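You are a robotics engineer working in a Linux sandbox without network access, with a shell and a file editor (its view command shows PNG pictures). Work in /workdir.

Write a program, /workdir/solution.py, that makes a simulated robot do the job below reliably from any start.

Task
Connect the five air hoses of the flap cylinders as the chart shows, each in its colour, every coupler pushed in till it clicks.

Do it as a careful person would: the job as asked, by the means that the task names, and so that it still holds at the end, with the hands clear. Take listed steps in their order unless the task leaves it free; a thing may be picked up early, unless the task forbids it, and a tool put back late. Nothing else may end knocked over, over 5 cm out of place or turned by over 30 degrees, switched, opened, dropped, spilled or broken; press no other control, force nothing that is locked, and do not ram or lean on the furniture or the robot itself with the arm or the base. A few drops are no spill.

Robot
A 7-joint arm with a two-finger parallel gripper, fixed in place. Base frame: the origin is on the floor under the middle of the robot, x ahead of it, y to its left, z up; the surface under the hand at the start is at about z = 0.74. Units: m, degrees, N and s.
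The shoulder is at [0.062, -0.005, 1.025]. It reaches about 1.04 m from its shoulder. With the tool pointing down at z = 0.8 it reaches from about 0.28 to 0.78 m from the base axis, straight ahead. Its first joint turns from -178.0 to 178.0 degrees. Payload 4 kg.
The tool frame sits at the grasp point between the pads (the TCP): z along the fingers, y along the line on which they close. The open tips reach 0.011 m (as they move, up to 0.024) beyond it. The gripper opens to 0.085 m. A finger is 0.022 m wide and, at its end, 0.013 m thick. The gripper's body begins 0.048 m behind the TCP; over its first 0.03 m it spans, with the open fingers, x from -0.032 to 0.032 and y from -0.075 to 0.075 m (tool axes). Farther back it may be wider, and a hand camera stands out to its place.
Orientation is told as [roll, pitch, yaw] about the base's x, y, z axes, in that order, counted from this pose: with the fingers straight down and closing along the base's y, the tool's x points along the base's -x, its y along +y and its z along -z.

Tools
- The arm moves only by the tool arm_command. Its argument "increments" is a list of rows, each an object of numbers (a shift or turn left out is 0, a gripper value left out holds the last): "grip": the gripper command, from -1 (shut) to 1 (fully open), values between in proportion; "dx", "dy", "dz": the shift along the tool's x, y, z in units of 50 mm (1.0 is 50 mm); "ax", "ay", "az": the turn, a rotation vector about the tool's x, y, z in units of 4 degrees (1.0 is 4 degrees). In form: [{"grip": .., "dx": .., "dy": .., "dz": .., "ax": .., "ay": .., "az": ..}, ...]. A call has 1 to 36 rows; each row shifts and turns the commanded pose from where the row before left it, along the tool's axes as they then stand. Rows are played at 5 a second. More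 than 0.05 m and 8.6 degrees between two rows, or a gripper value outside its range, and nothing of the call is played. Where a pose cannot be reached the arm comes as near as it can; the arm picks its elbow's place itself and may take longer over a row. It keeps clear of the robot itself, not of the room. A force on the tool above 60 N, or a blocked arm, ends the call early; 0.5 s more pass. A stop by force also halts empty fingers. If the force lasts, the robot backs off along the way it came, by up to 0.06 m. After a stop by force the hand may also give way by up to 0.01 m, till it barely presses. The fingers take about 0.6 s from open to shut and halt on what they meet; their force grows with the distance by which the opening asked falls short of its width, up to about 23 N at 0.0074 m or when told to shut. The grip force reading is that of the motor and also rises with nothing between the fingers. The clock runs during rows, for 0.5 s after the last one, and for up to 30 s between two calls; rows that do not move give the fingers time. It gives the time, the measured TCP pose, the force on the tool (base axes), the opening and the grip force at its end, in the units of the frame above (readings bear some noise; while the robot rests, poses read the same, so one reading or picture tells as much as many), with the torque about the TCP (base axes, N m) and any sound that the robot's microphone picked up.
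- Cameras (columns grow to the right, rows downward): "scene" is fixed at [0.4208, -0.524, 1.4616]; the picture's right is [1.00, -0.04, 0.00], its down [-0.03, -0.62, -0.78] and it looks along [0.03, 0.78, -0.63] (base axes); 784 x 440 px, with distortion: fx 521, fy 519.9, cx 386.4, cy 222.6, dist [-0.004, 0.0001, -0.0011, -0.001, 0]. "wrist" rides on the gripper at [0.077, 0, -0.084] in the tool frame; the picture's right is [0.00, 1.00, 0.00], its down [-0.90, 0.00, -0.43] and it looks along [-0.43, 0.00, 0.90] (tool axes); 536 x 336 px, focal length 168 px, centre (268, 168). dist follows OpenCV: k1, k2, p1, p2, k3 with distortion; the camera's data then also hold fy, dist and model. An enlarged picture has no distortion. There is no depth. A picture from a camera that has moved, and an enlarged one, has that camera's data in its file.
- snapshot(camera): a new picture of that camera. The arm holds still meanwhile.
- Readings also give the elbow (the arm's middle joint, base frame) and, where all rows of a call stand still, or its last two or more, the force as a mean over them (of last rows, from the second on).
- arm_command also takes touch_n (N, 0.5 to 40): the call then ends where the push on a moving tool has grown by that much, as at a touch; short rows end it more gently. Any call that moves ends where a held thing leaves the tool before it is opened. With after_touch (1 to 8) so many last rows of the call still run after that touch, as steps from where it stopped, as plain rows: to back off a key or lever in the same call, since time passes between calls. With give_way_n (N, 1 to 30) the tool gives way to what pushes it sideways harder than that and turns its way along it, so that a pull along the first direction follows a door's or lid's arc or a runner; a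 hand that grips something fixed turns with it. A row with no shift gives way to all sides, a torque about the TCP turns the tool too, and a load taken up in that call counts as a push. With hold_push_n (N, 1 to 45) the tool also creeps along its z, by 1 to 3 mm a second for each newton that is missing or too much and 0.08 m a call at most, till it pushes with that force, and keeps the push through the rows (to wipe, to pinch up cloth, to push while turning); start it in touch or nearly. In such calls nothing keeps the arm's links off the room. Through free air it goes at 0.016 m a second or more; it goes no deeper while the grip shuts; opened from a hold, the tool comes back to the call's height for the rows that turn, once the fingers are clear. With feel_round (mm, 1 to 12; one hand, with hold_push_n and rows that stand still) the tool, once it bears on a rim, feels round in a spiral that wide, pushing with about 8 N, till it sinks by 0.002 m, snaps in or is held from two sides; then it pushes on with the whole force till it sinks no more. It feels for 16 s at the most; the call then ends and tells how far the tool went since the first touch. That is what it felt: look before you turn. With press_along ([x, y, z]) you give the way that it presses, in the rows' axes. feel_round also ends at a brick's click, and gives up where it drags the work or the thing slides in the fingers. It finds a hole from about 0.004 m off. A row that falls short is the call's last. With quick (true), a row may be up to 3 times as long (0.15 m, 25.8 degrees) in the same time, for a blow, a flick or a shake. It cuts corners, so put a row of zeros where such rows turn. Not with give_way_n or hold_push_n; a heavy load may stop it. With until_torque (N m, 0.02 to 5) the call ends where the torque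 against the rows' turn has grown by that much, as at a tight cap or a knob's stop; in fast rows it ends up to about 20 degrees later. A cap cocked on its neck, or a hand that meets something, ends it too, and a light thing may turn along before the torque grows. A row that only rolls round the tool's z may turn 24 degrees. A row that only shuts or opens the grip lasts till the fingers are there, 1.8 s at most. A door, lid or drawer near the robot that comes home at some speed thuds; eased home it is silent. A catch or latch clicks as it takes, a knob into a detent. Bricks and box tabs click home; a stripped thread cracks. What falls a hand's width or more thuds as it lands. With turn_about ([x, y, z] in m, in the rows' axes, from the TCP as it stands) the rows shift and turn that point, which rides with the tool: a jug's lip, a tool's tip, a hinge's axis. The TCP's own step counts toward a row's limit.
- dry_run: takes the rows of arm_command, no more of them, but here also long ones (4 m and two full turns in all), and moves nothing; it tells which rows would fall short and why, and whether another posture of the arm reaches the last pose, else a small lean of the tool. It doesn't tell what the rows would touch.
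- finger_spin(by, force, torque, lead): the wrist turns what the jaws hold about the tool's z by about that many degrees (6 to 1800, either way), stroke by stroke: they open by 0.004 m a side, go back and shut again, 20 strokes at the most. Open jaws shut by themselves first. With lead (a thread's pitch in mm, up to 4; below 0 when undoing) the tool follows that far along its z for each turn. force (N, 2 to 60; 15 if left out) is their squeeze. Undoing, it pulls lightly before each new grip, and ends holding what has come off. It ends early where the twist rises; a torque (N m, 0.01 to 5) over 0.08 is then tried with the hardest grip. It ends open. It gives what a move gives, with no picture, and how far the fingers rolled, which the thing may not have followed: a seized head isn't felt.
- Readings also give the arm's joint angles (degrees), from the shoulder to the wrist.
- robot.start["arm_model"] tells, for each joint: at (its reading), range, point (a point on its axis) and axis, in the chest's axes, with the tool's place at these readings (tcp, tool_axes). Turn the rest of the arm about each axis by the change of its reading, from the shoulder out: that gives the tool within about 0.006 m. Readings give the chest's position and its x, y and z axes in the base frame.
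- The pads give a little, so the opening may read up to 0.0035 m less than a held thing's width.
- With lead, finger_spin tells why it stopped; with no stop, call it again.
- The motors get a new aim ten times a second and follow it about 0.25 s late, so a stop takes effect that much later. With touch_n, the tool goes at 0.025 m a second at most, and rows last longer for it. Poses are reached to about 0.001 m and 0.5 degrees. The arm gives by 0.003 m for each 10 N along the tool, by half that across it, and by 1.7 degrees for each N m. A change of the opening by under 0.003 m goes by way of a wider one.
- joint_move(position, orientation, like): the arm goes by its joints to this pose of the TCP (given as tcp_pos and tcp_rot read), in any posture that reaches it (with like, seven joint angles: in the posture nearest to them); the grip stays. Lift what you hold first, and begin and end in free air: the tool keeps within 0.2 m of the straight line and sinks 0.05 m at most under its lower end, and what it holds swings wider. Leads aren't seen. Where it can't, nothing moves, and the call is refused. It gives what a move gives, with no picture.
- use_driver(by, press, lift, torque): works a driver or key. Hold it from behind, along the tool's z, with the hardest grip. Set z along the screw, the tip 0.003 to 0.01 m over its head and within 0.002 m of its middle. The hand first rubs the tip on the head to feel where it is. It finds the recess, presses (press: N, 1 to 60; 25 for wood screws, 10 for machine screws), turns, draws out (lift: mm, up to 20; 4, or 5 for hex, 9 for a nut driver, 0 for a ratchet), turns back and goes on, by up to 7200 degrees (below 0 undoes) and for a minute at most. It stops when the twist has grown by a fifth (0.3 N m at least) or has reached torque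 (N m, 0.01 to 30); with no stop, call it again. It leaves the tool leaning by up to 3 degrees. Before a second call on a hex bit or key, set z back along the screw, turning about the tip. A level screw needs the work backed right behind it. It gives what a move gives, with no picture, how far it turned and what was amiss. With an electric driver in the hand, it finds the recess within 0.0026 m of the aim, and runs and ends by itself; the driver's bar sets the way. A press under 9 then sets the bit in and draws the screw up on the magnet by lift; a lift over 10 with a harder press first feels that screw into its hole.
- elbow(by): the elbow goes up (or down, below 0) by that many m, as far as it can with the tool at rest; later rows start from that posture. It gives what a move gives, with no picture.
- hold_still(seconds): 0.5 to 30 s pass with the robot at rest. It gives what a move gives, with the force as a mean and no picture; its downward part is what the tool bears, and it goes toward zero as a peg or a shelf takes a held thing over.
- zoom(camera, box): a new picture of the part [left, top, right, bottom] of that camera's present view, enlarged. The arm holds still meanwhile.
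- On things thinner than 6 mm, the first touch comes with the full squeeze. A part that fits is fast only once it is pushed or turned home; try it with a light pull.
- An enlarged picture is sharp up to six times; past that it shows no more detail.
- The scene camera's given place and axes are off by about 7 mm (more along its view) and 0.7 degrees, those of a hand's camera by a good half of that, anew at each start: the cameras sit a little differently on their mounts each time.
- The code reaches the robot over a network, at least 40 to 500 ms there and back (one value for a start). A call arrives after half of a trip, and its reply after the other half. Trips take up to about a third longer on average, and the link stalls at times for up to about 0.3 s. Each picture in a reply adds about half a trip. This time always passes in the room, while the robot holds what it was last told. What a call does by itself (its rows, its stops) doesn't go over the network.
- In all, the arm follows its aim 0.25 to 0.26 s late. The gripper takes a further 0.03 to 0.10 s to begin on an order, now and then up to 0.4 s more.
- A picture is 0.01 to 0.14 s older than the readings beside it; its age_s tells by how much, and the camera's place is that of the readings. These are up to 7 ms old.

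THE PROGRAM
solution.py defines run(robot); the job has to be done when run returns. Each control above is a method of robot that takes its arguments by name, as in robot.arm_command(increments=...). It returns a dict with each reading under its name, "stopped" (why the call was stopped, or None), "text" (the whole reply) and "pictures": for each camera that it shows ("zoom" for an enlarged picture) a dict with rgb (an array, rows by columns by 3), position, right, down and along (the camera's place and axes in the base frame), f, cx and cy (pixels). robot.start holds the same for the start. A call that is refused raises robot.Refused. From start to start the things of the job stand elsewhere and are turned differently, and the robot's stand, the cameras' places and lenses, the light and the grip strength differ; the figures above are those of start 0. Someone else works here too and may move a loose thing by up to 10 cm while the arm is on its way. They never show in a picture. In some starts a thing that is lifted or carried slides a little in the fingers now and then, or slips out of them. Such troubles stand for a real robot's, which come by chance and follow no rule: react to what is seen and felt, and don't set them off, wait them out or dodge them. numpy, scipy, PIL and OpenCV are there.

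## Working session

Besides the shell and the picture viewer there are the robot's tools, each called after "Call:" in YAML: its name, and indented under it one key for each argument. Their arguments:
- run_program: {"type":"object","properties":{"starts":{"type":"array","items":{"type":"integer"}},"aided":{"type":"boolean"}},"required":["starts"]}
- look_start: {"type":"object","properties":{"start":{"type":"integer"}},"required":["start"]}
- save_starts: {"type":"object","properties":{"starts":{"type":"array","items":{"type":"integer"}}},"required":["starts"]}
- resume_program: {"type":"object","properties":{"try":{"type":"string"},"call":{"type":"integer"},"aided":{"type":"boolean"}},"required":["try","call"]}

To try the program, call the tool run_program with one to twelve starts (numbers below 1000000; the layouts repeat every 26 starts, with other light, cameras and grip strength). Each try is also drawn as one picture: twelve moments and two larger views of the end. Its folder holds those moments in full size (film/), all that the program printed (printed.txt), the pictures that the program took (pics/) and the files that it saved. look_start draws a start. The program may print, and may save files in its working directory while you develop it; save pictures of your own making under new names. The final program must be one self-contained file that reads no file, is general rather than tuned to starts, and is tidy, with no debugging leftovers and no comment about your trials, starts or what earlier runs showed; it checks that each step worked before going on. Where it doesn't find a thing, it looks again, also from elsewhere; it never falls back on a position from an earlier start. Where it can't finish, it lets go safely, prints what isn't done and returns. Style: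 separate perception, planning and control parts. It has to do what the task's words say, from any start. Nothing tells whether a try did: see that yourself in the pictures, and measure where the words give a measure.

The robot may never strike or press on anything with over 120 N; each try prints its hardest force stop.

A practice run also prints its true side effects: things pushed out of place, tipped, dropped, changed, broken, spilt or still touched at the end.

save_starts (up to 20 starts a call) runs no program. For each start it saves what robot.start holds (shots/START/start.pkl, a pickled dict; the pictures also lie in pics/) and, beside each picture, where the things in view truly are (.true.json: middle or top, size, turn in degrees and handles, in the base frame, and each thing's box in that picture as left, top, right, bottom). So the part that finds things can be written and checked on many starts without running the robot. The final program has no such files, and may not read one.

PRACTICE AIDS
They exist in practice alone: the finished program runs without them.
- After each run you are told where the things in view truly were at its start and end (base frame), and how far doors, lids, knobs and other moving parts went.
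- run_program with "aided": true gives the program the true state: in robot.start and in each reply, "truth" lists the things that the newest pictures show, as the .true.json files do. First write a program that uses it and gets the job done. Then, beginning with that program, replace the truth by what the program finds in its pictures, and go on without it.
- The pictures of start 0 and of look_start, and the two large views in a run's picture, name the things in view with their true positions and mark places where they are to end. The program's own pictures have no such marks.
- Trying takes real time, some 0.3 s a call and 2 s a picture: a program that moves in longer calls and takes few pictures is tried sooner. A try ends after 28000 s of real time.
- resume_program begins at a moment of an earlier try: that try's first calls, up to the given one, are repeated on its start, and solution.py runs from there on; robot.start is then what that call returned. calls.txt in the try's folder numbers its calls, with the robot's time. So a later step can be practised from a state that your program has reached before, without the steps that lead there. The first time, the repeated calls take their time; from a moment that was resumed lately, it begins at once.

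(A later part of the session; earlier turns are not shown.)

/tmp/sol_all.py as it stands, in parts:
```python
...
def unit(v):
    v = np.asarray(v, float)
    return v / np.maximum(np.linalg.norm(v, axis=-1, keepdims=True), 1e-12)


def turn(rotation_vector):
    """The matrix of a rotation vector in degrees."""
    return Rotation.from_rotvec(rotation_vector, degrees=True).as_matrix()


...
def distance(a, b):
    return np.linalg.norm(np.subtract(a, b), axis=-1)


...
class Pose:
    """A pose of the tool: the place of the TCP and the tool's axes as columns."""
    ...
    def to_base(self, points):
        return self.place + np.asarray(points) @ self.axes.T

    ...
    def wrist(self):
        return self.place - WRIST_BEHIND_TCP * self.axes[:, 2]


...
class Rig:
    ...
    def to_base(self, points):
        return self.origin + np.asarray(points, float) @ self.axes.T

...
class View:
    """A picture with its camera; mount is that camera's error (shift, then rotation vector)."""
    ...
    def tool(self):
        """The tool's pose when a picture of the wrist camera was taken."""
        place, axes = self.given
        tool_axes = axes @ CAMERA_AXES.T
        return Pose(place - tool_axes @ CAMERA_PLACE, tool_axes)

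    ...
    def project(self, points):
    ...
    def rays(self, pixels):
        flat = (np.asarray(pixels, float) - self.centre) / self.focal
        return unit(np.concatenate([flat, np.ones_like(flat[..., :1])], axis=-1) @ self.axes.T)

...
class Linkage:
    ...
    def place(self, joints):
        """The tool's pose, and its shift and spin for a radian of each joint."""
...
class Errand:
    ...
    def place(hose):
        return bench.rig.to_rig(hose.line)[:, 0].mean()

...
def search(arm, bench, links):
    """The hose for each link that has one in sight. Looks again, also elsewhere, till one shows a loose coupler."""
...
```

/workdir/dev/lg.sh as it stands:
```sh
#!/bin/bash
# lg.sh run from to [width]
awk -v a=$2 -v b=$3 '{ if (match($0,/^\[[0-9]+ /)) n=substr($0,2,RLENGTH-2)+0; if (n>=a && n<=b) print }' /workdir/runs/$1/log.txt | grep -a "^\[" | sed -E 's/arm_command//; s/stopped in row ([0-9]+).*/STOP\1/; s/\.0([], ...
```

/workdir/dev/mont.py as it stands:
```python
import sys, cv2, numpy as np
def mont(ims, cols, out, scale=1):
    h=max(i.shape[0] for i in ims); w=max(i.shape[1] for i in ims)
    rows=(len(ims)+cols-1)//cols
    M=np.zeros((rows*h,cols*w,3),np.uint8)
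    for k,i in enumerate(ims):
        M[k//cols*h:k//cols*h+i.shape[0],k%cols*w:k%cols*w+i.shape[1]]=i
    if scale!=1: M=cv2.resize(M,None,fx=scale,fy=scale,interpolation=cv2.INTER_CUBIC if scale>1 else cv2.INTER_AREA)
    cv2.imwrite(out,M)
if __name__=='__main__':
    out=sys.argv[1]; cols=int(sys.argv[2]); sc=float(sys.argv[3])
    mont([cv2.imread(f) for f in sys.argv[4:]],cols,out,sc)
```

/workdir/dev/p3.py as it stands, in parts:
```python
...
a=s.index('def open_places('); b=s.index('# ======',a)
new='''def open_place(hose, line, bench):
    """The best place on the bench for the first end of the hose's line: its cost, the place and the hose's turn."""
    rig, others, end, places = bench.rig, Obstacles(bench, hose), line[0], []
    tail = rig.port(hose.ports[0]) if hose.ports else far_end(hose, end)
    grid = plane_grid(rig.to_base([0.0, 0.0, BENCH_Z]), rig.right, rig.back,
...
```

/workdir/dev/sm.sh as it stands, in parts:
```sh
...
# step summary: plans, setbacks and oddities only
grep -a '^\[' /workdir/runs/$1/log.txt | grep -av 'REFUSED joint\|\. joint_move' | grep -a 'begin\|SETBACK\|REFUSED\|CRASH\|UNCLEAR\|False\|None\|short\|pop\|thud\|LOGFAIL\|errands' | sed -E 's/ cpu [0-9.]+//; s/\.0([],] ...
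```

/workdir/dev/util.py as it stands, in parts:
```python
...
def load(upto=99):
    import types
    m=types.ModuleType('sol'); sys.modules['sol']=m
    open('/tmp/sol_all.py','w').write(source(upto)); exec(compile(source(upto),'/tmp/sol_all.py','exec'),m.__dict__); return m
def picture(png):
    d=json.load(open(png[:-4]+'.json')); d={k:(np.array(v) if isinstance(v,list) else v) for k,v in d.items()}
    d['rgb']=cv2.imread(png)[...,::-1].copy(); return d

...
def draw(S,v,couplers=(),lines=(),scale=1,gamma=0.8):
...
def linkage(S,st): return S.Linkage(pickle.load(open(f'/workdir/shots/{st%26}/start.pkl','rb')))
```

```bash
cd /workdir; grep -a "out of reach" runs/018_start*/log.txt | sed -E 's/.*runs\/018_//; s/log.txt:\[([0-9]+) [0-9]+s\] +\. arm_command [0-9]+ \{\}/ \1/; s/F \[[^]]*\] op [0-9.]+ gf [0-9.]+//; s/out of reach, approached as far as the arm can://; s/\.0([],])/\1/g' | cut -c1-260 | awk 'NR%2==1' | head -30; grep -ac "out of reach" runs/018_start*/log.txt | tr '\n' ' '; grep -ac "REFUSED" runs/018_start*/log.txt | tr '\n' ' '
```

```text
start10/ 18 [0.1422, 0.3264, 1.0644] [15, 27, -109]  j [95, -9, -4, 119, 31, 57, -46]   row 1 (row 1: the arm would meet the robot's body; short by 0.003 m and 3.0 degrees)
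start10/ 136 [0.1371, 0.3398, 1.065] [24, 24, -96]  j [96, -6, -6, 118, 35, 59, -40]   row 2 (row 2: the arm would meet the robot's body; short by 0.004 m and 3.0 degrees)
start11/ 78 [0.1628, 0.314, 1.0593] [18, 29, -116]  j [92, -8, -8, 121, 36, 59, -56]   row 3 (row 3: the arm would meet the robot's body; short by 0.007 m and 7.0 degrees)
start14/ 19 [0.1595, 0.3069, 1.0664] [7, 30, -131]  j [84, -11, -11, 120, 29, 57, -61]   row 1 (row 1: the arm would meet the robot's body; short by 0.009 m and 4.0 degrees)
start14/ 137 [0.1528, 0.3222, 1.063] [20, 26, -110]  j [92, -7, -9, 119, 34, 60, -50]   row 1 (row 1: the arm would meet the robot's body; short by 0.003 m and 3.0 degrees)
start16/ 50 [0.2194, 0.2341, 1.0402] [24, 40, -148]  j [72, 1, -31, 126, 45, 75, -101]   row 4 (row 4: the arm would meet the robot's body; short by 0.002 m and 3.0 degrees)
start16/ 117 [0.1549, 0.3054, 1.0446] [28, 26, -115]  j [33, 8, -81, 118, 47, 76, -75]   row 2 (row 2: the arm would meet the robot's body; short by 0.003 m and 3.0 degrees)
start16/ 176 [0.2151, 0.2385, 1.0427] [31, 32, -133]  j [63, -1, -38, 125, 44, 73, -83]   row 3 (row 3: the arm would meet the robot's body; short by 0.007 m and 7.0 degrees)
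start17/ 18 [0.1484, 0.2501, 1.0788] [19, 20, -129]  j [86, -8, -14, 114, 26, 77, -58]   row 3 (row 3: the arm would meet the robot's body; short by 0.003 m and 3.0 degrees)
start17/ 106 [0.1612, 0.2371, 1.0503] [28, 22, -131]  j [139, -4, 31, 120, 34, 81, -75]   row 1 (row 1: the arm would meet the robot's body; short by 0.002 m and 3.0 degrees)
start17/ 156 [0.1475, 0.2523, 1.0748] [20, 22, -132]  j [89, -7, -14, 115, 28, 78, -66]   row 7 (row 7: the arm would meet the robot's body; short by 0.004 m and 4.0 degrees)
start17/ 221 [0.1506, 0.2502, 1.0765] [21, 20, -129]  j [76, -7, -24, 114, 27, 78, -59]   row 3 (row 3: the arm would meet the robot's body; short by 0.005 m and 2.0 degrees)
start17/ 270 [0.1243, 0.2949, 1.0599] [32, 0, -78]  j [25, 10, -94, 113, 41, 81, -29]   row 2 (row 2: the arm would meet the robot's body; short by 0.005 m and 3.0 degrees)
start17/ 310 [0.1527, 0.2515, 1.0759] [24, 18, -122]  j [90, -6, -12, 115, 29, 78, -56]   row 3 (row 3: the arm would meet the robot's body; short by 0.004 m and 4.0 degrees)
start19/ 113 [0.1427, 0.3288, 1.0676] [24, 21, -94]  j [59, -8, -37, 117, 28, 56, -27]   row 1 (row 1: the arm would meet the robot's body; short by 0.006 m and 4.0 degrees)
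start19/ 184 [-0.0419, 0.2936, 1.0495] [11, 34, -134]  j [156, 7, 17, 110, 31, 79, -105]   row 1 (row 1: the arm would meet the robot's body; short by 0.009 m and 2.0 degrees)
start2/ 103 [0.1307, 0.2956, 1.0607] [-9, 23, -169]  j [110, -10, 8, 118, 27, 65, -99]   row 3 (row 3: the arm would meet the robot's body; short by 0.004 m and 4.0 degrees)
start2/ 191 [0.1548, 0.3017, 1.0438] [27, 28, -119]  j [32, 9, -84, 119, 47, 76, -80]   row 3 (row 3: the arm would meet the robot's body; short by 0.003 m and 4.0 degrees)
start20/ 49 [0.199, 0.2432, 1.0411] [30, 31, -134]  j [73, 0, -32, 123, 42, 75, -85]   row 3 (row 3: the arm would meet the robot's body; short by 0.006 m and 6.0 degrees)
start20/ 107 [0.1612, 0.3072, 1.0637] [23, 24, -104]  j [92, -9, -7, 120, 33, 61, -42]   row 3 (row 3: the arm would meet the robot's body; short by 0.004 m and 4.0 degrees)
start20/ 156 [0.1728, 0.2526, 1.0558] [-7, 29, 179]  j [73, -10, -21, 120, 28, 67, -104]   row 3 (row 3: the arm would meet the robot's body; short by 0.006 m and 4.0 degrees)
start5/ 78 [0.1273, 0.2829, 1.0877] [14, 19, -117]  j [91, -10, -8, 112, 23, 72, -44]   row 2 (row 2: the arm would meet the robot's body; short by 0.004 m and 5.0 degrees)
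start5/ 172 [0.1648, 0.2466, 1.0467] [0, 33, -178]  j [74, -4, -28, 120, 32, 73, -111]   row 3 (row 3: the arm would meet the robot's body; short by 0.004 m and 3.0 degrees)
start6/ 19 [0.1432, 0.3254, 1.064] [15, 27, -109]  j [89, -9, -9, 119, 29, 56, -44]   row 1 (row 1: the arm would meet the robot's body; short by 0.004 m and 3.0 degrees)
start6/ 148 [0.1491, 0.327, 1.0678] [14, 30, -118]  j [82, -8, -16, 118, 32, 58, -55]   row 7 (row 7: the arm would meet the robot's body; short by 0.007 m and 6.0 degrees)
runs/018_start10/log.txt:3 runs/018_start11/log.txt:3 runs/018_start14/log.txt:3 runs/018_start16/log.txt:7 runs/018_start17/log.txt:12 runs/018_start19/log.txt:3 runs/018_start2/log.txt:4 runs/018_start20/log.txt:7 runs/018_start3/log.txt:0 runs/018_start5/log.txt:4 runs/018_start6/log.txt:3 runs/018_start7/log.txt:0 runs/018_start10/log.txt:16 runs/018_start11/log.txt:20 runs/018_start14/log.txt:17 runs/018_start16/log.txt:32 runs/018_start17/log.txt:72 runs/018_start19/log.txt:48 runs/018_start2/log.txt:26 runs/018_start20/log.txt:30 runs/018_start3/log.txt:0 runs/018_start5/log.txt:34 runs/018_start6/log.txt:20 runs/018_start7/log.txt:11 
```

```bash
cd /workdir/dev; cat > t34.py <<'EOF'
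from util import *
import re,ast
S=load(); np.set_printoptions(suppress=True,linewidth=200,precision=3)
def parts(L,j):
    link,pts=S.Pose(np.zeros(3),np.eye(3)),[]
    for point,axis,rot in zip(L.points,L.axes,S.turn(L.axes*(j-L.at)[:,None])):
        pts.append(link.to_base(point)); link=S.Pose(link.to_base(point-rot@point),link.axes@rot)
    return np.array(pts),L.place(j)[0]
rows=[]
for d in sorted(glob.glob('/workdir/runs/01[48]_*')):
    st=int(d.split('start')[1]); L=linkage(S,st)
    for l in open(d+'/log.txt',errors='ignore'):
        if m:=re.search(r' j (\[.*?\])',l):
            j=np.array(ast.literal_eval(m.group(1))); p,pose=parts(L,j)
            rows.append((("robot's body" in l),j,p,pose,st))
pickle.dump([(b,j,p,pose.place,pose.axes,st) for b,j,p,pose,st in rows],open('/tmp/rows.pkl','wb'))
for b,j,p,pose,st in [r for r in rows if r[0]][::3]:
    print(st,j,'elbow',p[3],'wrist',p[5],'span',round(S.distance(p[5],S.SHOULDER),3),round(S.distance(pose.wrist(),S.SHOULDER),3),'cam',pose.to_base(S.CAMERA_PLACE))
print(L.points)
EOF
python3 t34.py
```

```text
10 [ 95.  -9.  -4. 119.  31.  57. -46.] elbow [ 0.071 -0.065  1.44 ] wrist [0.02  0.225 1.333] span 0.383 0.383 cam [0.131 0.365 1.174]
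11 [ 86. -11. -10. 120.  30.  57. -62.] elbow [ 0.06  -0.082  1.438] wrist [0.027 0.214 1.334] span 0.377 0.377 cam [0.163 0.336 1.182]
14 [ 84. -11. -11. 120.  29.  57. -61.] elbow [ 0.057 -0.082  1.437] wrist [0.029 0.214 1.334] span 0.377 0.377 cam [0.166 0.333 1.18 ]
16 [ 79. -10. -16. 119.  23.  69. -56.] elbow [ 0.051 -0.075  1.439] wrist [0.025 0.221 1.334] span 0.382 0.381 cam [0.163 0.295 1.155]
16 [ 33.   8. -81. 118.  47.  76. -75.] elbow [0.11  0.019 1.442] wrist [-0.027  0.259  1.291] span 0.381 0.381 cam [0.138 0.353 1.147]
16 [ 81.  -1. -22. 124.  42.  74. -58.] elbow [ 0.064 -0.011  1.446] wrist [-0.     0.245  1.274] span 0.354 0.354 cam [0.176 0.311 1.128]
17 [139.  -4.  31. 120.  34.  81. -75.] elbow [ 0.084 -0.012  1.445] wrist [-0.014  0.251  1.304] span 0.383 0.383 cam [0.159 0.294 1.148]
17 [ 159.   80.  138.  122.  132.  -75. -152.] elbow [-0.322  0.164  1.094] wrist [-0.071  0.264  1.255] span 0.374 0.374 cam [0.117 0.364 1.15 ]
17 [ 25.  10. -94. 113.  41.  81. -29.] elbow [0.126 0.017 1.44 ] wrist [-0.039  0.258  1.324] span 0.407 0.407 cam [0.059 0.362 1.133]
17 [ 93.  -6. -10. 114.  28.  79. -61.] elbow [ 0.068 -0.045  1.443] wrist [-0.004  0.245  1.345] span 0.408 0.409 cam [0.149 0.308 1.174]
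19 [ 156.    7.   17.  110.   31.   79. -105.] elbow [0.014 0.027 1.442] wrist [-0.2    0.209  1.301] span 0.433 0.432 cam [-0.042  0.317  1.158]
2 [144.  -7.  34. 116.  35.  69. -24.] elbow [ 0.103 -0.023  1.443] wrist [-0.012  0.249  1.335] span 0.404 0.404 cam [0.068 0.376 1.15 ]
20 [ 73.   0. -32. 123.  42.  75. -85.] elbow [ 0.065 -0.005  1.446] wrist [-0.009  0.248  1.274] span 0.358 0.358 cam [0.186 0.295 1.147]
20 [ 91. -12.  -5. 122.  33.  61. -75.] elbow [ 0.067 -0.088  1.436] wrist [0.032 0.205 1.328] span 0.367 0.367 cam [0.19  0.301 1.178]
5 [ 91. -10.  -8. 112.  23.  72. -44.] elbow [ 0.067 -0.074  1.439] wrist [0.014 0.229 1.373] span 0.419 0.419 cam [0.129 0.334 1.193]
5 [ 23.   9. -92. 117.  39.  82. -60.] elbow [0.119 0.013 1.441] wrist [-0.025  0.255  1.303] span 0.387 0.386 cam [0.121 0.328 1.13 ]
6 [ 82.  -8. -16. 118.  32.  58. -55.] elbow [ 0.057 -0.061  1.441] wrist [0.015 0.231 1.332] span 0.387 0.387 cam [0.147 0.359 1.181]
[[ 0.06  -0.     0.896]
 [ 0.057 -0.004  1.025]
 [ 0.119 -0.064  1.217]
 [ 0.182 -0.113  1.411]
 [ 0.362 -0.008  1.394]
 [ 0.454  0.042  1.384]
 [ 0.454  0.043  1.217]]
```

```bash
cd /workdir/dev; cat > t35.py <<'EOF'
import pickle,numpy as np,cv2
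rows=pickle.load(open('/tmp/rows.pkl','rb'))
im=np.full((800,1600,3),255,np.uint8)
def P(a,b,off,z=False): return (int(off+400+a*800),int((1.7-b)*800) if z else int(600-b*800))
for k in np.arange(-0.5,0.6,0.1):
    for off in (0,800): cv2.line(im,P(k,-0.3,off),P(k,0.8,off),(220,220,220)); cv2.putText(im,f'{k:.1f}',(P(k,0,off)[0],790),0,0.4,(0,0,0))
for k in np.arange(-0.2,0.8,0.1): cv2.line(im,P(-0.5,k,0),P(0.5,k,0),(220,220,220)); cv2.putText(im,f'{k:.1f}',(0,P(0,k,0)[1]),0,0.4,(0,0,0))
for k in np.arange(0.8,1.7,0.1): cv2.line(im,P(-0.5,k,800,1),P(0.5,k,800,1),(220,220,220)); cv2.putText(im,f'{k:.1f}',(800,P(0,k,0,1)[1]),0,0.4,(0,0,0))
for want in (False,True):
  for b,j,p,pl,ax,st in rows:
    if b!=want: continue
    w=p[5]; e=p[3]
    cv2.circle(im,P(w[0],w[1],0),3 if b else 1,(0,0,255) if b else (0,150,0),-1)
    cv2.circle(im,P(e[0],e[1],0),3 if b else 1,(255,0,255) if b else (200,120,0),-1)
    if w[1]>0.1: cv2.circle(im,P(w[0],w[2],800,1),3 if b else 1,(0,0,255) if b else (0,150,0),-1)
cv2.imwrite('/tmp/a.png',im)
EOF
python3 t35.py; ls ../runs/018_start17/film | head -20
```

```text
00_0s.png
01_61s.png
02_95s.png
03_147s.png
04_215s.png
05_276s.png
06_396s.png
07_490s.png
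08_701s.png
09_983s.png
10_1090s.png
11_1213s.png
```

View /tmp/a.png

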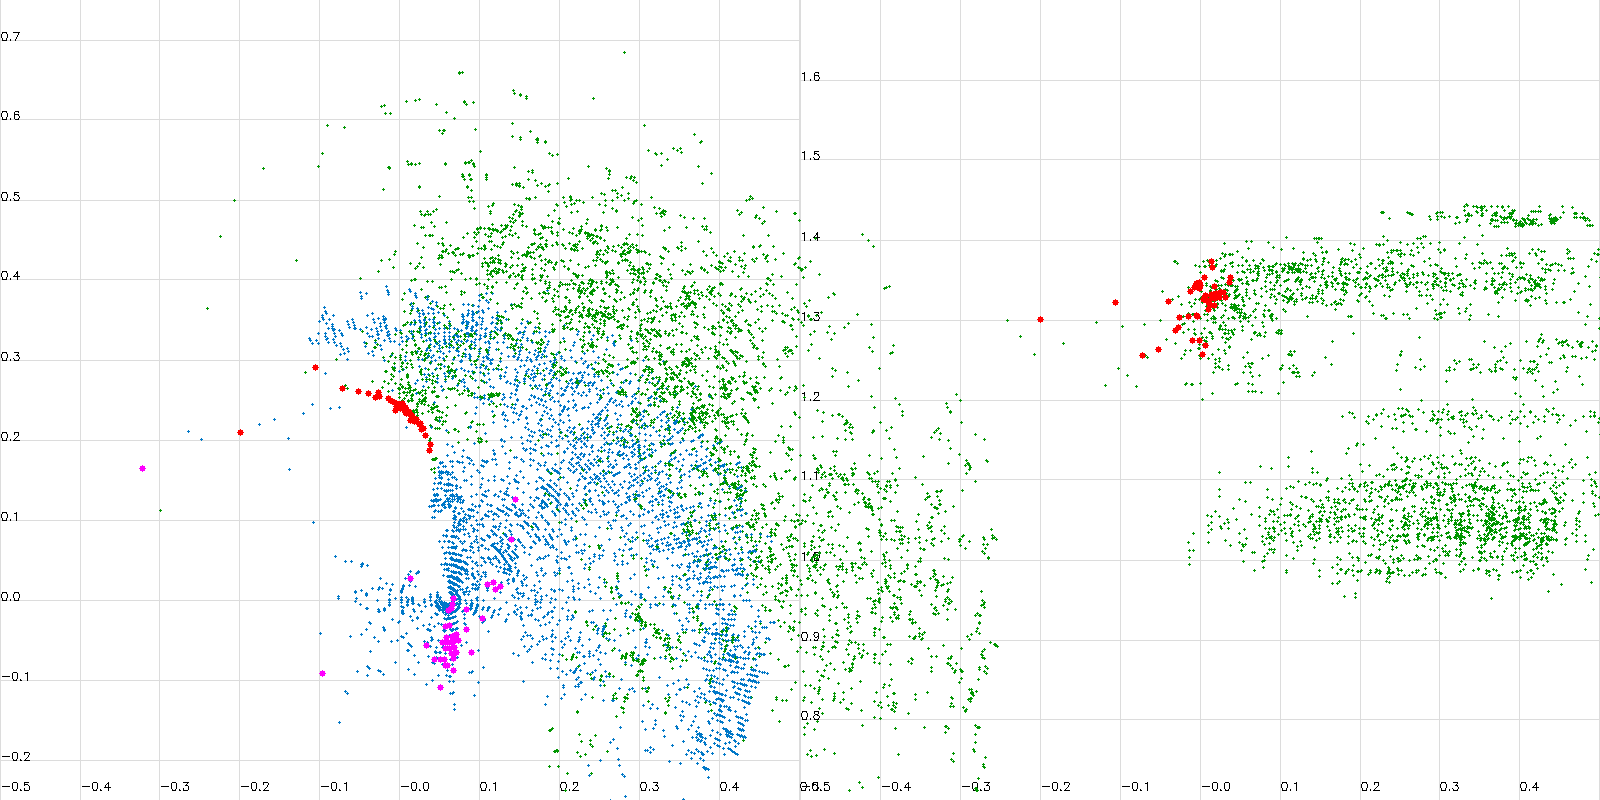

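```bash
cd /workdir; cat dev/t21.py | head -40; sed -n 1,6p runs/018_start17/calls.txt | cut -c1-250; grep -n -i "refus" runs/018_start17/calls.txt | head -3 | cut -c1-300; ls runs/018_start17
```

```text
import re,glob,numpy as np
np.set_printoptions(suppress=True,linewidth=200)
ok=[];bad=set();good_after=[]
for f in sorted(glob.glob('runs/014_*/log.txt')):
    L=[l for l in open(f,errors='ignore') if l.startswith('[')]
    seq=[]
    for l in L:
        if 'REFUSED joint_move' in l: seq.append(('R',l.split('joint_move')[1].strip()))
        elif '. joint_move' in l:
            j=eval(re.search(r' j (\[.*?\])',l).group(1)); p=eval(re.search(r'(\[[-0-9., ]+\]) \[',l).group(1)); seq.append(('M',j,p)); ok.append(j)
        else: seq.append(('-',))
    s=''.join(x[0] for x in seq)
    for m in re.finditer('RMRMRMR',s):
        a,b=seq[m.start()+3],seq[m.start()+5]
        bad.add((f[9:16],)+tuple((2*np.array(b[1])-a[1]).round(-0).astype(int)//3*3)+tuple((2*np.array(b[2])-a[2]).round(2)))
    print(f, {x[1] for x in seq if x[0]=='R'}, s.count('R'), s.count('M'), len(re.findall('RMRMRMR',s)), len(re.findall('RRRR',s)), len(re.findall('(?<![RM])RMM',s)))
ok=np.array(ok); print(ok.min(0),ok.max(0)); print(np.sort(ok[:,0])[-30:]);print(np.sort(ok[:,0])[:10])
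for b in sorted(bad): print(*b)
1 18.2 s joint_move
2 18.3 s zoom
3 22.2 s joint_move
4 22.3 s zoom
5 27.0 s joint_move
6 27.1 s zoom
bench_113.pkl
bench_142.pkl
bench_160.pkl
bench_194.pkl
bench_22.pkl
bench_225.pkl
bench_241.pkl
bench_274.pkl
bench_284.pkl
bench_314.pkl
bench_332.pkl
bench_360.pkl
bench_387.pkl
bench_414.pkl
bench_420.pkl
bench_448.pkl
bench_475.pkl
bench_50.pkl
bench_81.pkl
cal.pkl
calls.txt
film
film.png
log.txt
pics
printed.txt
solution.py
```

```bash
cd /workdir/dev; cat > t36.py <<'EOF'
from util import *
import re,ast
S=load(); np.set_printoptions(suppress=True,linewidth=200,precision=3)
MAST=np.array([-0.075,0.145])
def parts(L,j):
    link,pts=S.Pose(np.zeros(3),np.eye(3)),[]
    for point,axis,rot in zip(L.points,L.axes,S.turn(L.axes*(j-L.at)[:,None])):
        pts.append(link.to_base(point)); link=S.Pose(link.to_base(point-rot@point),link.axes@rot)
    return np.array(pts),link.to_base(L.tool.place)
def gap(L,j):
    p,t=parts(L,j); chain=np.vstack([np.linspace(a,b,10) for a,b in ((p[1],p[3]),(p[3],p[5]),(p[5],t))])
    return S.distance(chain[:,:2],MAST).min(),t
def stats(L,a,b):
    r=[gap(L,j) for j in np.linspace(a,b,15)]; T=np.array([t for _,t in r])
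    line=np.linspace(T[0],T[-1],40)
    return min(g for g,_ in r), S.distance(T[:,None],line).min(axis=1).max(), min(T[0,2],T[-1,2])-T[:,2].min(), np.abs(a-b).max()
ok=[];bad=[]
for d in sorted(glob.glob('/workdir/runs/018_*')):
    st=int(d.split('start')[1]); L=linkage(S,st); seq=[]
    for l in open(d+'/log.txt',errors='ignore'):
        if 'REFUSED joint_move' in l: seq.append(('R',None))
        elif m:=re.search(r' j (\[.*?\])',l): seq.append(('M' if '. joint_move' in l else 'A',np.array(ast.literal_eval(m.group(1)))))
    s=''.join(x[0] for x in seq)
    for m in re.finditer('(?=[AM]M)',s): ok.append(stats(L,seq[m.start()][1],seq[m.start()+1][1]))
    for m in re.finditer('(?=[AM]RMM)',s):
        k=m.start(); 
        if k and s[k-1]=='R': continue
        bad.append(stats(L,seq[k][1],seq[k+3][1])); print(st,seq[k][1],seq[k+3][1],np.array(bad[-1]))
ok=np.array(ok); print(len(ok)); 
for c,sg in ((0,1),(1,-1),(2,-1),(3,-1)): print(sg*np.sort(sg*ok[:,c])[:25])
EOF
python3 t36.py
```

```text
645
[0.01  0.02  0.084 0.089 0.091 0.092 0.092 0.093 0.093 0.094 0.094 0.096 0.096 0.096 0.096 0.097 0.097 0.097 0.097 0.098 0.098 0.099 0.099 0.099 0.1  ]
[0.203 0.141 0.134 0.131 0.128 0.126 0.125 0.121 0.121 0.118 0.116 0.115 0.115 0.113 0.113 0.113 0.106 0.106 0.105 0.105 0.105 0.105 0.104 0.104 0.104]
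[0.089 0.08  0.08  0.08  0.079 0.078 0.078 0.077 0.076 0.075 0.075 0.075 0.073 0.072 0.071 0.07  0.069 0.069 0.068 0.068 0.066 0.066 0.066 0.065 0.064]
[307. 296. 271. 252. 246. 245. 243. 241. 239. 238. 237. 235. 235. 235. 235. 230. 230. 226. 225. 223. 223. 223. 222. 221. 221.]
```

```bash
cd /workdir/dev; cat > t37.py <<'EOF'
import pickle,numpy as np,cv2
rows=pickle.load(open('/tmp/rows.pkl','rb'))
ims=[]
ch=[(b,np.vstack([np.linspace(a,c,25) for a,c in ((p[1],p[3]),(p[3],p[5]),(p[5],pl))])) for b,j,p,pl,ax,st in rows]
for z0,z1 in ((1.03,1.1),(1.1,1.17),(1.17,1.24),(1.24,1.31),(1.31,1.38),(1.38,1.46)):
    im=np.full((500,500,3),255,np.uint8); P=lambda q:(int(350+q[0]*1000),int(420-q[1]*1000))
    for want in (False,True):
        for b,c in ch:
            if b==want:
                for q in c[(c[:,2]>z0)&(c[:,2]<z1)]: cv2.circle(im,P(q),1,(0,0,255) if b else (0,150,0),-1)
    cv2.circle(im,P((-0.075,0.145)),120,(0,0,0)); cv2.putText(im,f'{z0}',(5,20),0,0.6,(0,0,0)); ims.append(im)
cv2.imwrite('/tmp/a.png',np.vstack([np.hstack(ims[:3]),np.hstack(ims[3:])]))
EOF
python3 t37.py; dev=1; ./lg.sh 018_start17 161 181 150
```

```text
[161 396s] . joint_move 0 [0.3195, 0.2127, 1.0419] [-3, 25, -39] F [0.4, 0, 0.3] op 0.0241 gf 0.1 j [-4, 18, -34, 95, -12, 83, 116] 
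[162 396s] . dry_run 
[163 397s] . 1 [0.3195, 0.2128, 1.0419] [-3, 25, -38] F [-0.1, 0, -0.4] op 0.0319 gf 0.1 j [-4, 18, -34, 95, -12, 83, 116] 
[164 400s] . 13 [0.2141, 0.2916, 0.8544] [0, 45, -39] F [0.2, 0.7, -0.1] op 0.0319 gf 0.0 j [-2, 43, -39, 122, -26, 41, 132] 
[164 400s] begin cpu 0.0 blue->left REAR hd -30 from [-0.343, -0.132, -0.042] lean 45 op 0.032 tilt 45 wind 290 turn 54 cost 1.7 (g 0.1) #0
[165 400s] . zoom #36
[166 402s] . 6 [0.2541, 0.3483, 0.8044] [0, 45, -39] F [0.6, 0, -0.1] op 0.0319 gf 0.0 j [6, 53, -35, 111, -24, 40, 128] 
[167 402s] . zoom #37
[167 402s] sight cpu 0.2 moved [0.1, 0.2, 0] 0 deg err [0.5, -0.3, 0.5] tilt 90/90
[168 404s] . 4 [0.2508, 0.3502, 0.7838] [0, 45, -39] F [0.1, 0, -0.7] op 0.0319 gf 0.1 j [7, 56, -35, 111, -23, 37, 129] 
[169 406s] . 6 {'touch_n': 4.0} [0.2472, 0.3536, 0.765] [0, 45, -39] F [-0.6, 0.4, -0.1] op 0.0319 gf 0.0 j [8, 59, -35, 111, -23, 34, 130] 
[170 407s] . 1 [0.2472, 0.3535, 0.7651] [0, 45, -39] F [0.4, 0.2, 0.4] op 0.014 gf 39.9 j [8, 59, -35, 111, -23, 34, 130] 
[171 409s] . 8 [0.25, 0.3514, 0.8731] [-0, 45, -39] F [0.1, 0.3, -0.3] op 0.014 gf 40.4 j [5, 44, -38, 110, -25, 48, 123] 
[172 409s] . zoom #38
[172 409s] see_held cpu 0.1 [-0.71, -0.01, 26.09] yaw/pivot [-0.2, 45] err [-0.1, -0.3, -0.8] tilt 90/90
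[173 409s] . dry_run 
[174 415s] . 25 [0.4205, 0.3416, 0.8435] [0, -45, 15] F [-0.3, -0.5, -0.6] op 0.014 gf 39.6 j [104, 51, 62, 132, 30, -18, 96] 
[175 415s] . zoom #39
[175 415s] see_held cpu 0.1 [-0.66, 0.01, 26.03] yaw/pivot [0.1, 44.5] err [0.8, -0.5, -0.4] tilt 0/1
[176 417s] . 4 [0.4202, 0.341, 0.8353] [0, -46, 15] F [0.1, -0.3, -0.3] op 0.014 gf 40.0 j [104, 53, 62, 132, 28, -20, 96] 
[177 418s] . 2 [0.4204, 0.341, 0.8343] [0, -46, 15] F [0, -0.6, -1.4] op 0.014 gf 40.2 j [104, 54, 62, 132, 28, -20, 96] 
[178 420s] . 10 {'touch_n': 6.0} [0.4198, 0.3414, 0.8259] [0, -46, 15] F [-0.6, -1, 2.3] op 0.014 gf 39.7 j [104, 56, 61, 132, 27, -22, 96] 
[179 423s] . 10 {'touch_n': 30.0} [0.4205, 0.3418, 0.8173] [0, -47, 15] F [-0.7, -1.3, 20.7] op 0.014 gf 39.2 j [104, 58, 61, 133, 25, -24, 95] heard:
[179 423s] push cpu 0.0 True
[179 423s] insert cpu 0.1 True
[180 424s] . 1 [0.4205, 0.3417, 0.8173] [0, -47, 15] F [0.1, -0.3, -0.2] op 0.0265 gf 0.0 j [104, 58, 62, 133, 25, -24, 95] 
[181 430s] . 13 [0.2895, 0.3223, 1.0417] [-6, -13, 13] F [-0.5, 0.8, 0.1] op 0.0265 gf 0.0 j [121, 49, 111, 100, 140, -85, 3] 
[181 430s] REFUSED joint_move it found no way there; nothing moved
[181 430s] REFUSED joint_move it found no way there; nothing moved
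[181 430s] REFUSED joint_move it found no way there; nothing moved
```

View /tmp/a.png

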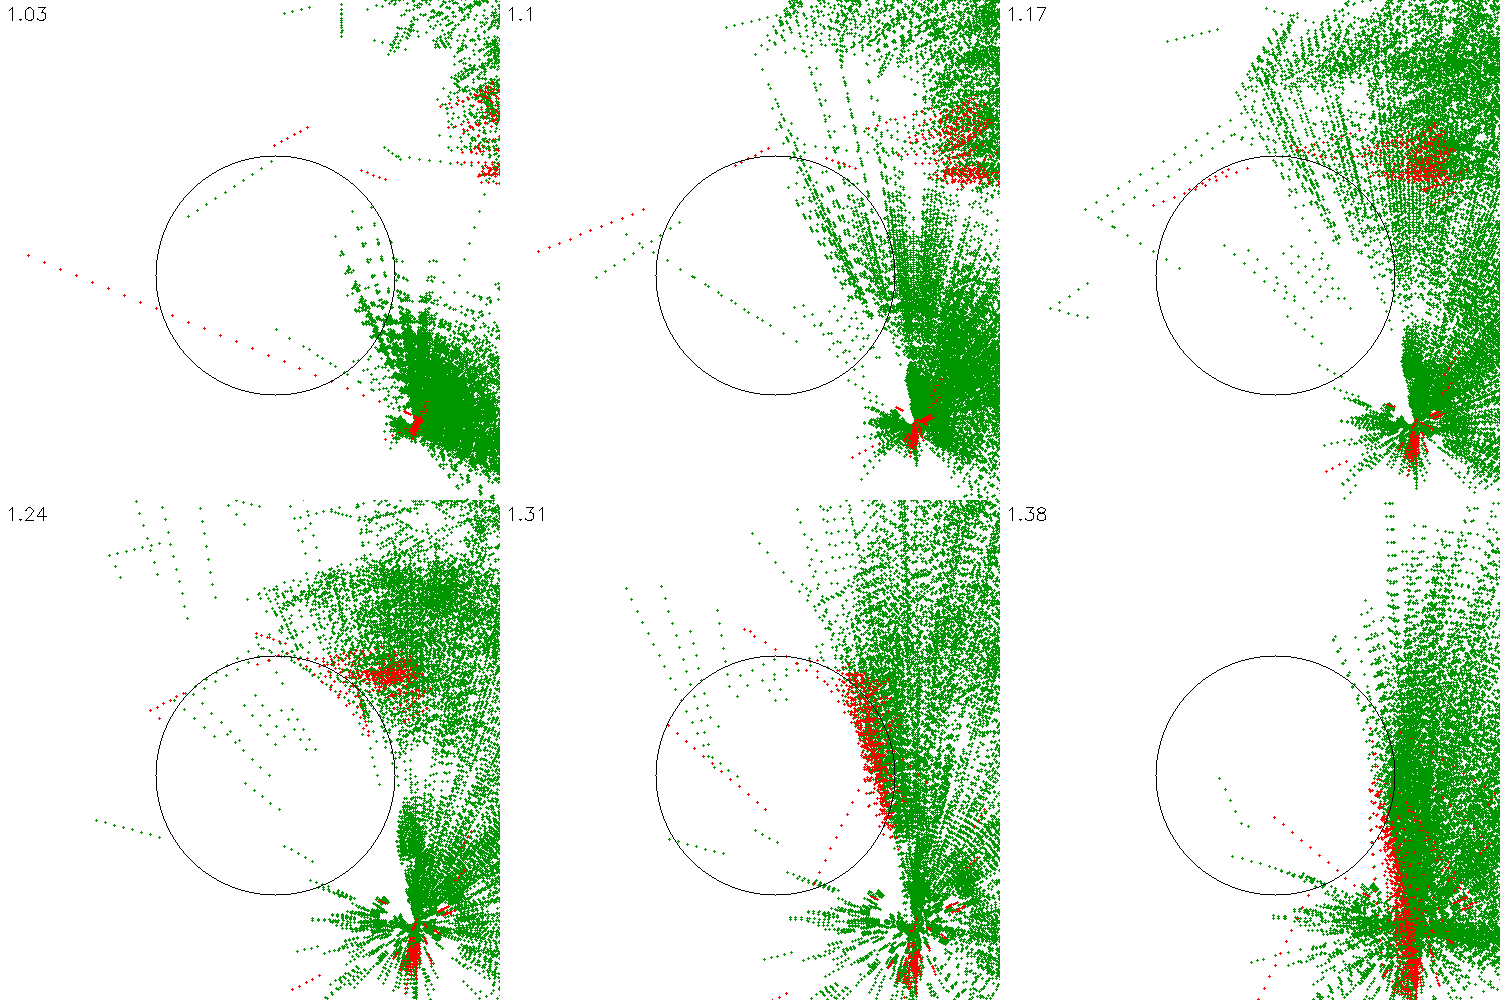

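```bash
cd /workdir/dev; cat > t38.py <<'EOF'
import pickle,numpy as np
from scipy.optimize import least_squares
np.set_printoptions(suppress=True,precision=3,linewidth=200)
rows=pickle.load(open('/tmp/rows.pkl','rb'))
ch=np.array([np.vstack([np.linspace(a,c,12) for a,c in ((p[1],p[3]),(p[3],p[5]),(p[5],pl))]) for b,j,p,pl,ax,st in rows]); bad=np.array([r[0] for r in rows])
keep=bad|(ch[:,8:,0].min(axis=1)<0.08); ch,bad=ch[keep][:,4:],bad[keep]; print(len(ch),bad.sum())
def d(x,c):
    a,b=x[:3],x[3:6]; t=np.clip((c-a)@(b-a)/((b-a)@(b-a)+1e-9),0,1); return np.linalg.norm(c-a-t[...,None]*(b-a),axis=-1).min(axis=1)-x[6]
def res(x):
    g=d(x,ch); return np.where(bad,g,np.minimum(g,0))/0.003
rng=np.random.default_rng(0); out=[]
for k in range(25):
    x0=np.r_[np.array([-0.07,0.15,1.3])+rng.normal(0,0.05,3),np.array([-0.07,0.15,1.3])+rng.normal(0,0.15,3),0.08]
    f=least_squares(res,x0,loss='soft_l1',x_scale=0.01,max_nfev=60); out.append((f.cost,f.x))
for c,x in sorted(out,key=lambda o:o[0])[:8]: g=d(x,ch); print(round(c,1),x,np.sort(g[~bad])[:6],np.sort(g[bad])[[0,1,-3,-2,-1]])
EOF
python3 t38.py; python3 -c "
import cv2
a=cv2.imread('/workdir/shots/17/pics/000_scene.png'); b=cv2.imread('/workdir/shots/3/pics/000_scene.png'); cv2.imwrite('/tmp/a.png',cv2.hconcat([a,b]))"
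```

```text
1787 49
55.9 [ 0.022  0.311  1.202  0.04  -0.381  1.866  0.006] [-0.004 -0.004 -0.004 -0.003 -0.003 -0.003] [-0.004 -0.004  0.022  0.03   0.043]
60.5 [ 0.023  0.14   1.367 -0.169  0.251  1.206  0.013] [-0.009 -0.004 -0.004 -0.004 -0.003 -0.003] [-0.007 -0.006  0.012  0.025  0.044]
73.4 [ 0.033  0.117  1.378 -0.216  0.254  1.172  0.011] [-0.009 -0.007 -0.006 -0.005 -0.004 -0.004] [-0.006 -0.005  0.011  0.035  0.06 ]
80.4 [-0.041  0.156  1.336 -0.187  0.33   1.578  0.067] [-0.008 -0.008 -0.006 -0.005 -0.004 -0.003] [-0.011 -0.01   0.015  0.018  0.072]
80.4 [-0.041  0.156  1.336 -0.163  0.302  1.539  0.067] [-0.008 -0.008 -0.006 -0.005 -0.004 -0.003] [-0.011 -0.01   0.015  0.018  0.071]
80.6 [-0.19   0.181  1.255 -0.005  0.16   1.348  0.032] [-0.013 -0.009 -0.008 -0.007 -0.007 -0.005] [-0.012 -0.011  0.017  0.028  0.047]
82.6 [-0.044  0.157  1.339 -0.045  0.148  1.334  0.069] [-0.008 -0.008 -0.006 -0.005 -0.004 -0.003] [-0.011 -0.01   0.015  0.018  0.07 ]
83.2 [ 0.032  0.05   1.371 -0.195  0.733  1.33   0.022] [-0.01  -0.009 -0.004 -0.002 -0.002 -0.002] [-0.011 -0.01   0.015  0.028  0.085]
```

View /tmp/a.png

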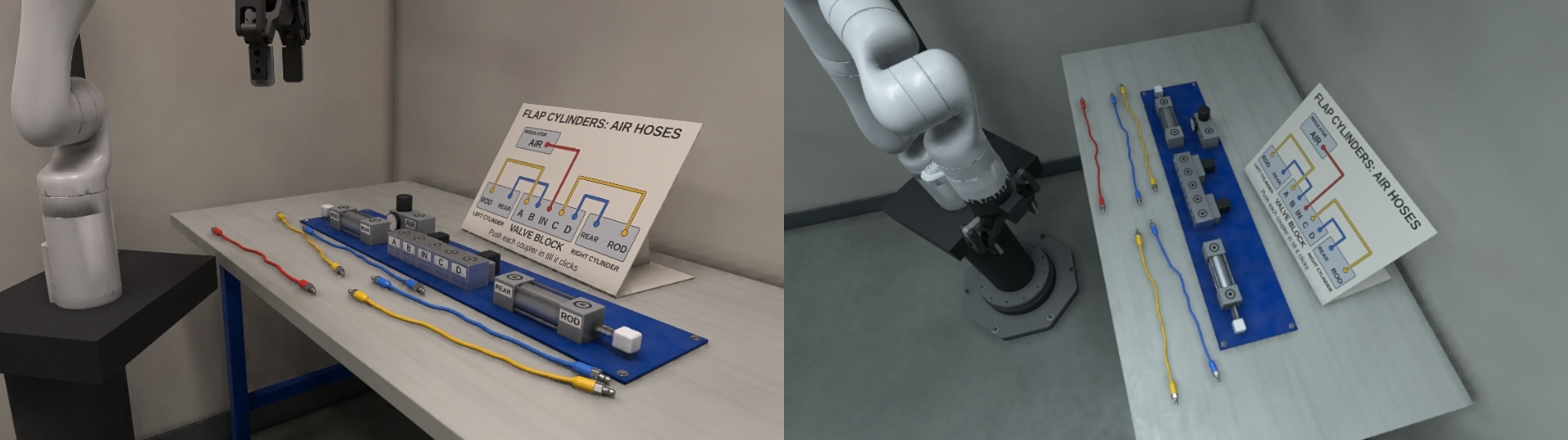

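```bash
cd /workdir/dev; cat > t39.py <<'EOF'
from util import *
S=load(); ims=[]
for st in (0,1,2,5,8,11,17,19,22):
    v=S.View(picture(f'/workdir/shots/{st}/pics/000_scene.png')); im=draw(S,v,gamma=0.6)
    for q,c in (((-0.075,0.145),(0,0,255)),):
        for z in np.arange(0.75,1.7,0.05):
            p=v.project(np.array([*q,z])); cv2.circle(im,tuple(int(k) for k in np.clip(p,-999,2000)),2,c,-1)
    ims.append(im)
mont(ims,3,'/tmp/a.png',0.7)
EOF
python3 t39.py
```

```text
(no output)
```

View /tmp/a.png

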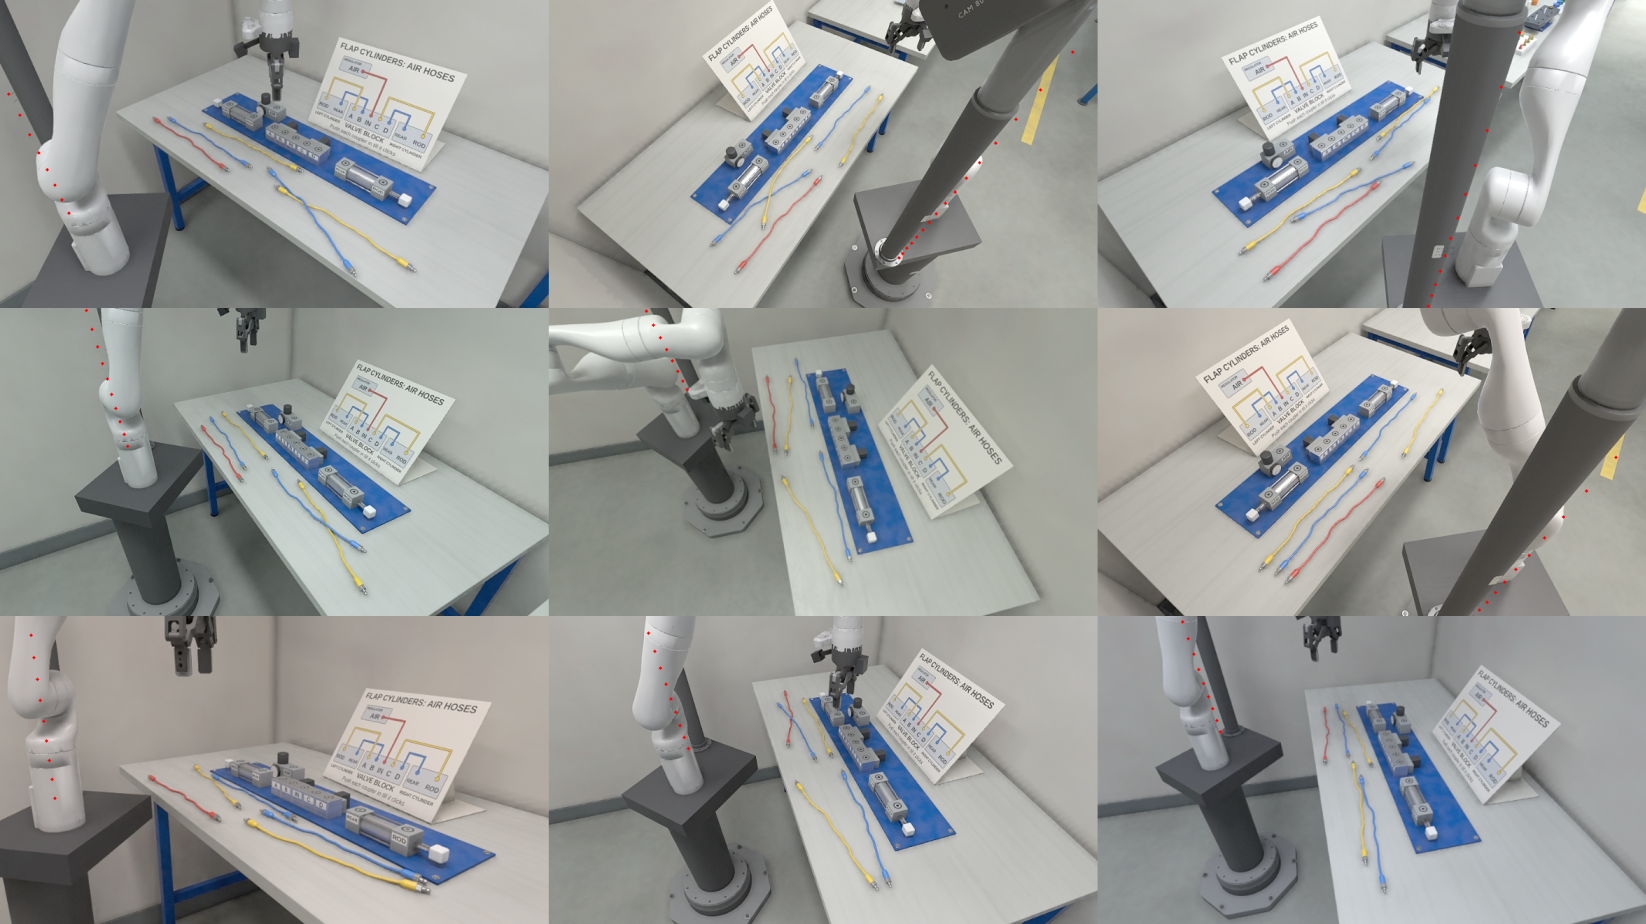

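```bash
cd /workdir/dev; cat > t40.py <<'EOF'
from util import *
from scipy.optimize import least_squares
S=load()
obs=[(1,(885-549,250)),(1,(990-549,113)),(22,(1233-1098,733-616)),(22,(1203-1098,640-616)),(19,(698-549,743-616)),(2,(1476-1098,22)),(2,(1437-1098,250)),(11,(1606-1098,400-308)),(11,(1480-1098,580-308)),(0,(20,75))]
A=[];B=[]
for st,p in obs:
    v=S.View(picture(f'/workdir/shots/{st}/pics/000_scene.png')); r=v.rays(np.array(p)/0.7); n=S.unit([-r[1],r[0]]); A.append(n); B.append(n@v.place[:2])
x=np.linalg.lstsq(np.array(A),np.array(B),rcond=None)[0]; print(x,(np.array(A)@x-B).round(3))
rows=pickle.load(open('/tmp/rows.pkl','rb'))
g=[]
for b,j,p,pl,ax,st in rows:
    g.append([S.distance(np.linspace(a,c,25)[:,:2],x).min() for a,c in ((p[1],p[3]),(p[3],p[5]),(p[5],pl))]+[b,st]+list(j))
g=np.array(g); np.set_printoptions(suppress=True,precision=3,linewidth=200)
for k in range(3): print(np.percentile(g[g[:,3]==0,k],[0,0.05,0.1,0.3,0.5,1,2,5]))
print(np.percentile(g[g[:,3]==1,:3].min(axis=1),[0,10,50,90,100]))
print(g[np.argsort(g[:,:3].min(axis=1))][:14])
EOF
python3 t40.py
```

```text
[-0.04740162  0.16730931] [-0.012  0.005  0.007  0.006  0.002 -0.003  0.017  0.002  0.004 -0.003]
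[0.005 0.016 0.019 0.03  0.034 0.037 0.061 0.096]
[0.059 0.061 0.064 0.069 0.071 0.077 0.085 0.1  ]
[0.086 0.089 0.089 0.091 0.096 0.107 0.12  0.173]
[0.057 0.06  0.068 0.078 0.099]
[[  0.005   0.096   0.298   0.     17.    127.     44.     89.    108.     90.    -41.    -29.   ]
 [  0.005   0.082   0.316   0.     17.    124.     41.     91.    103.    107.    -50.    -16.   ]
 [  0.013   0.078   0.324   0.     17.    122.     40.     96.    100.    128.    -64.     -9.   ]
 [  0.016   0.098   0.363   0.     19.    129.     44.     35.     62.     18.     91.    -52.   ]
 [  0.017   0.122   0.311   0.     17.    121.     49.    111.    100.    140.    -85.      3.   ]
 [  0.019   0.169   0.383   0.      4.    119.     60.     45.     86.     13.     35.     90.   ]
 [  0.019   0.166   0.382   0.      4.    119.     59.     45.     86.     12.     35.     90.   ]
 [  0.019   0.173   0.383   0.      4.    119.     61.     45.     86.     13.     34.     88.   ]
 [  0.019   0.173   0.383   0.      4.    119.     61.     45.     86.     13.     34.     88.   ]
 [  0.023   0.167   0.385   0.      4.    118.     59.     45.     86.     12.     36.     90.   ]
 [  0.023   0.163   0.383   0.      4.    118.     58.     44.     86.     12.     36.     92.   ]
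 [  0.026   0.174   0.382   0.      1.    117.     61.     40.     86.     24.     35.     79.   ]
 [  0.026   0.174   0.382   0.      1.    117.     61.     40.     86.     23.     35.     79.   ]
 [  0.029   0.168   0.382   0.      1.    116.     59.     38.     86.     25.     36.     79.   ]]
```

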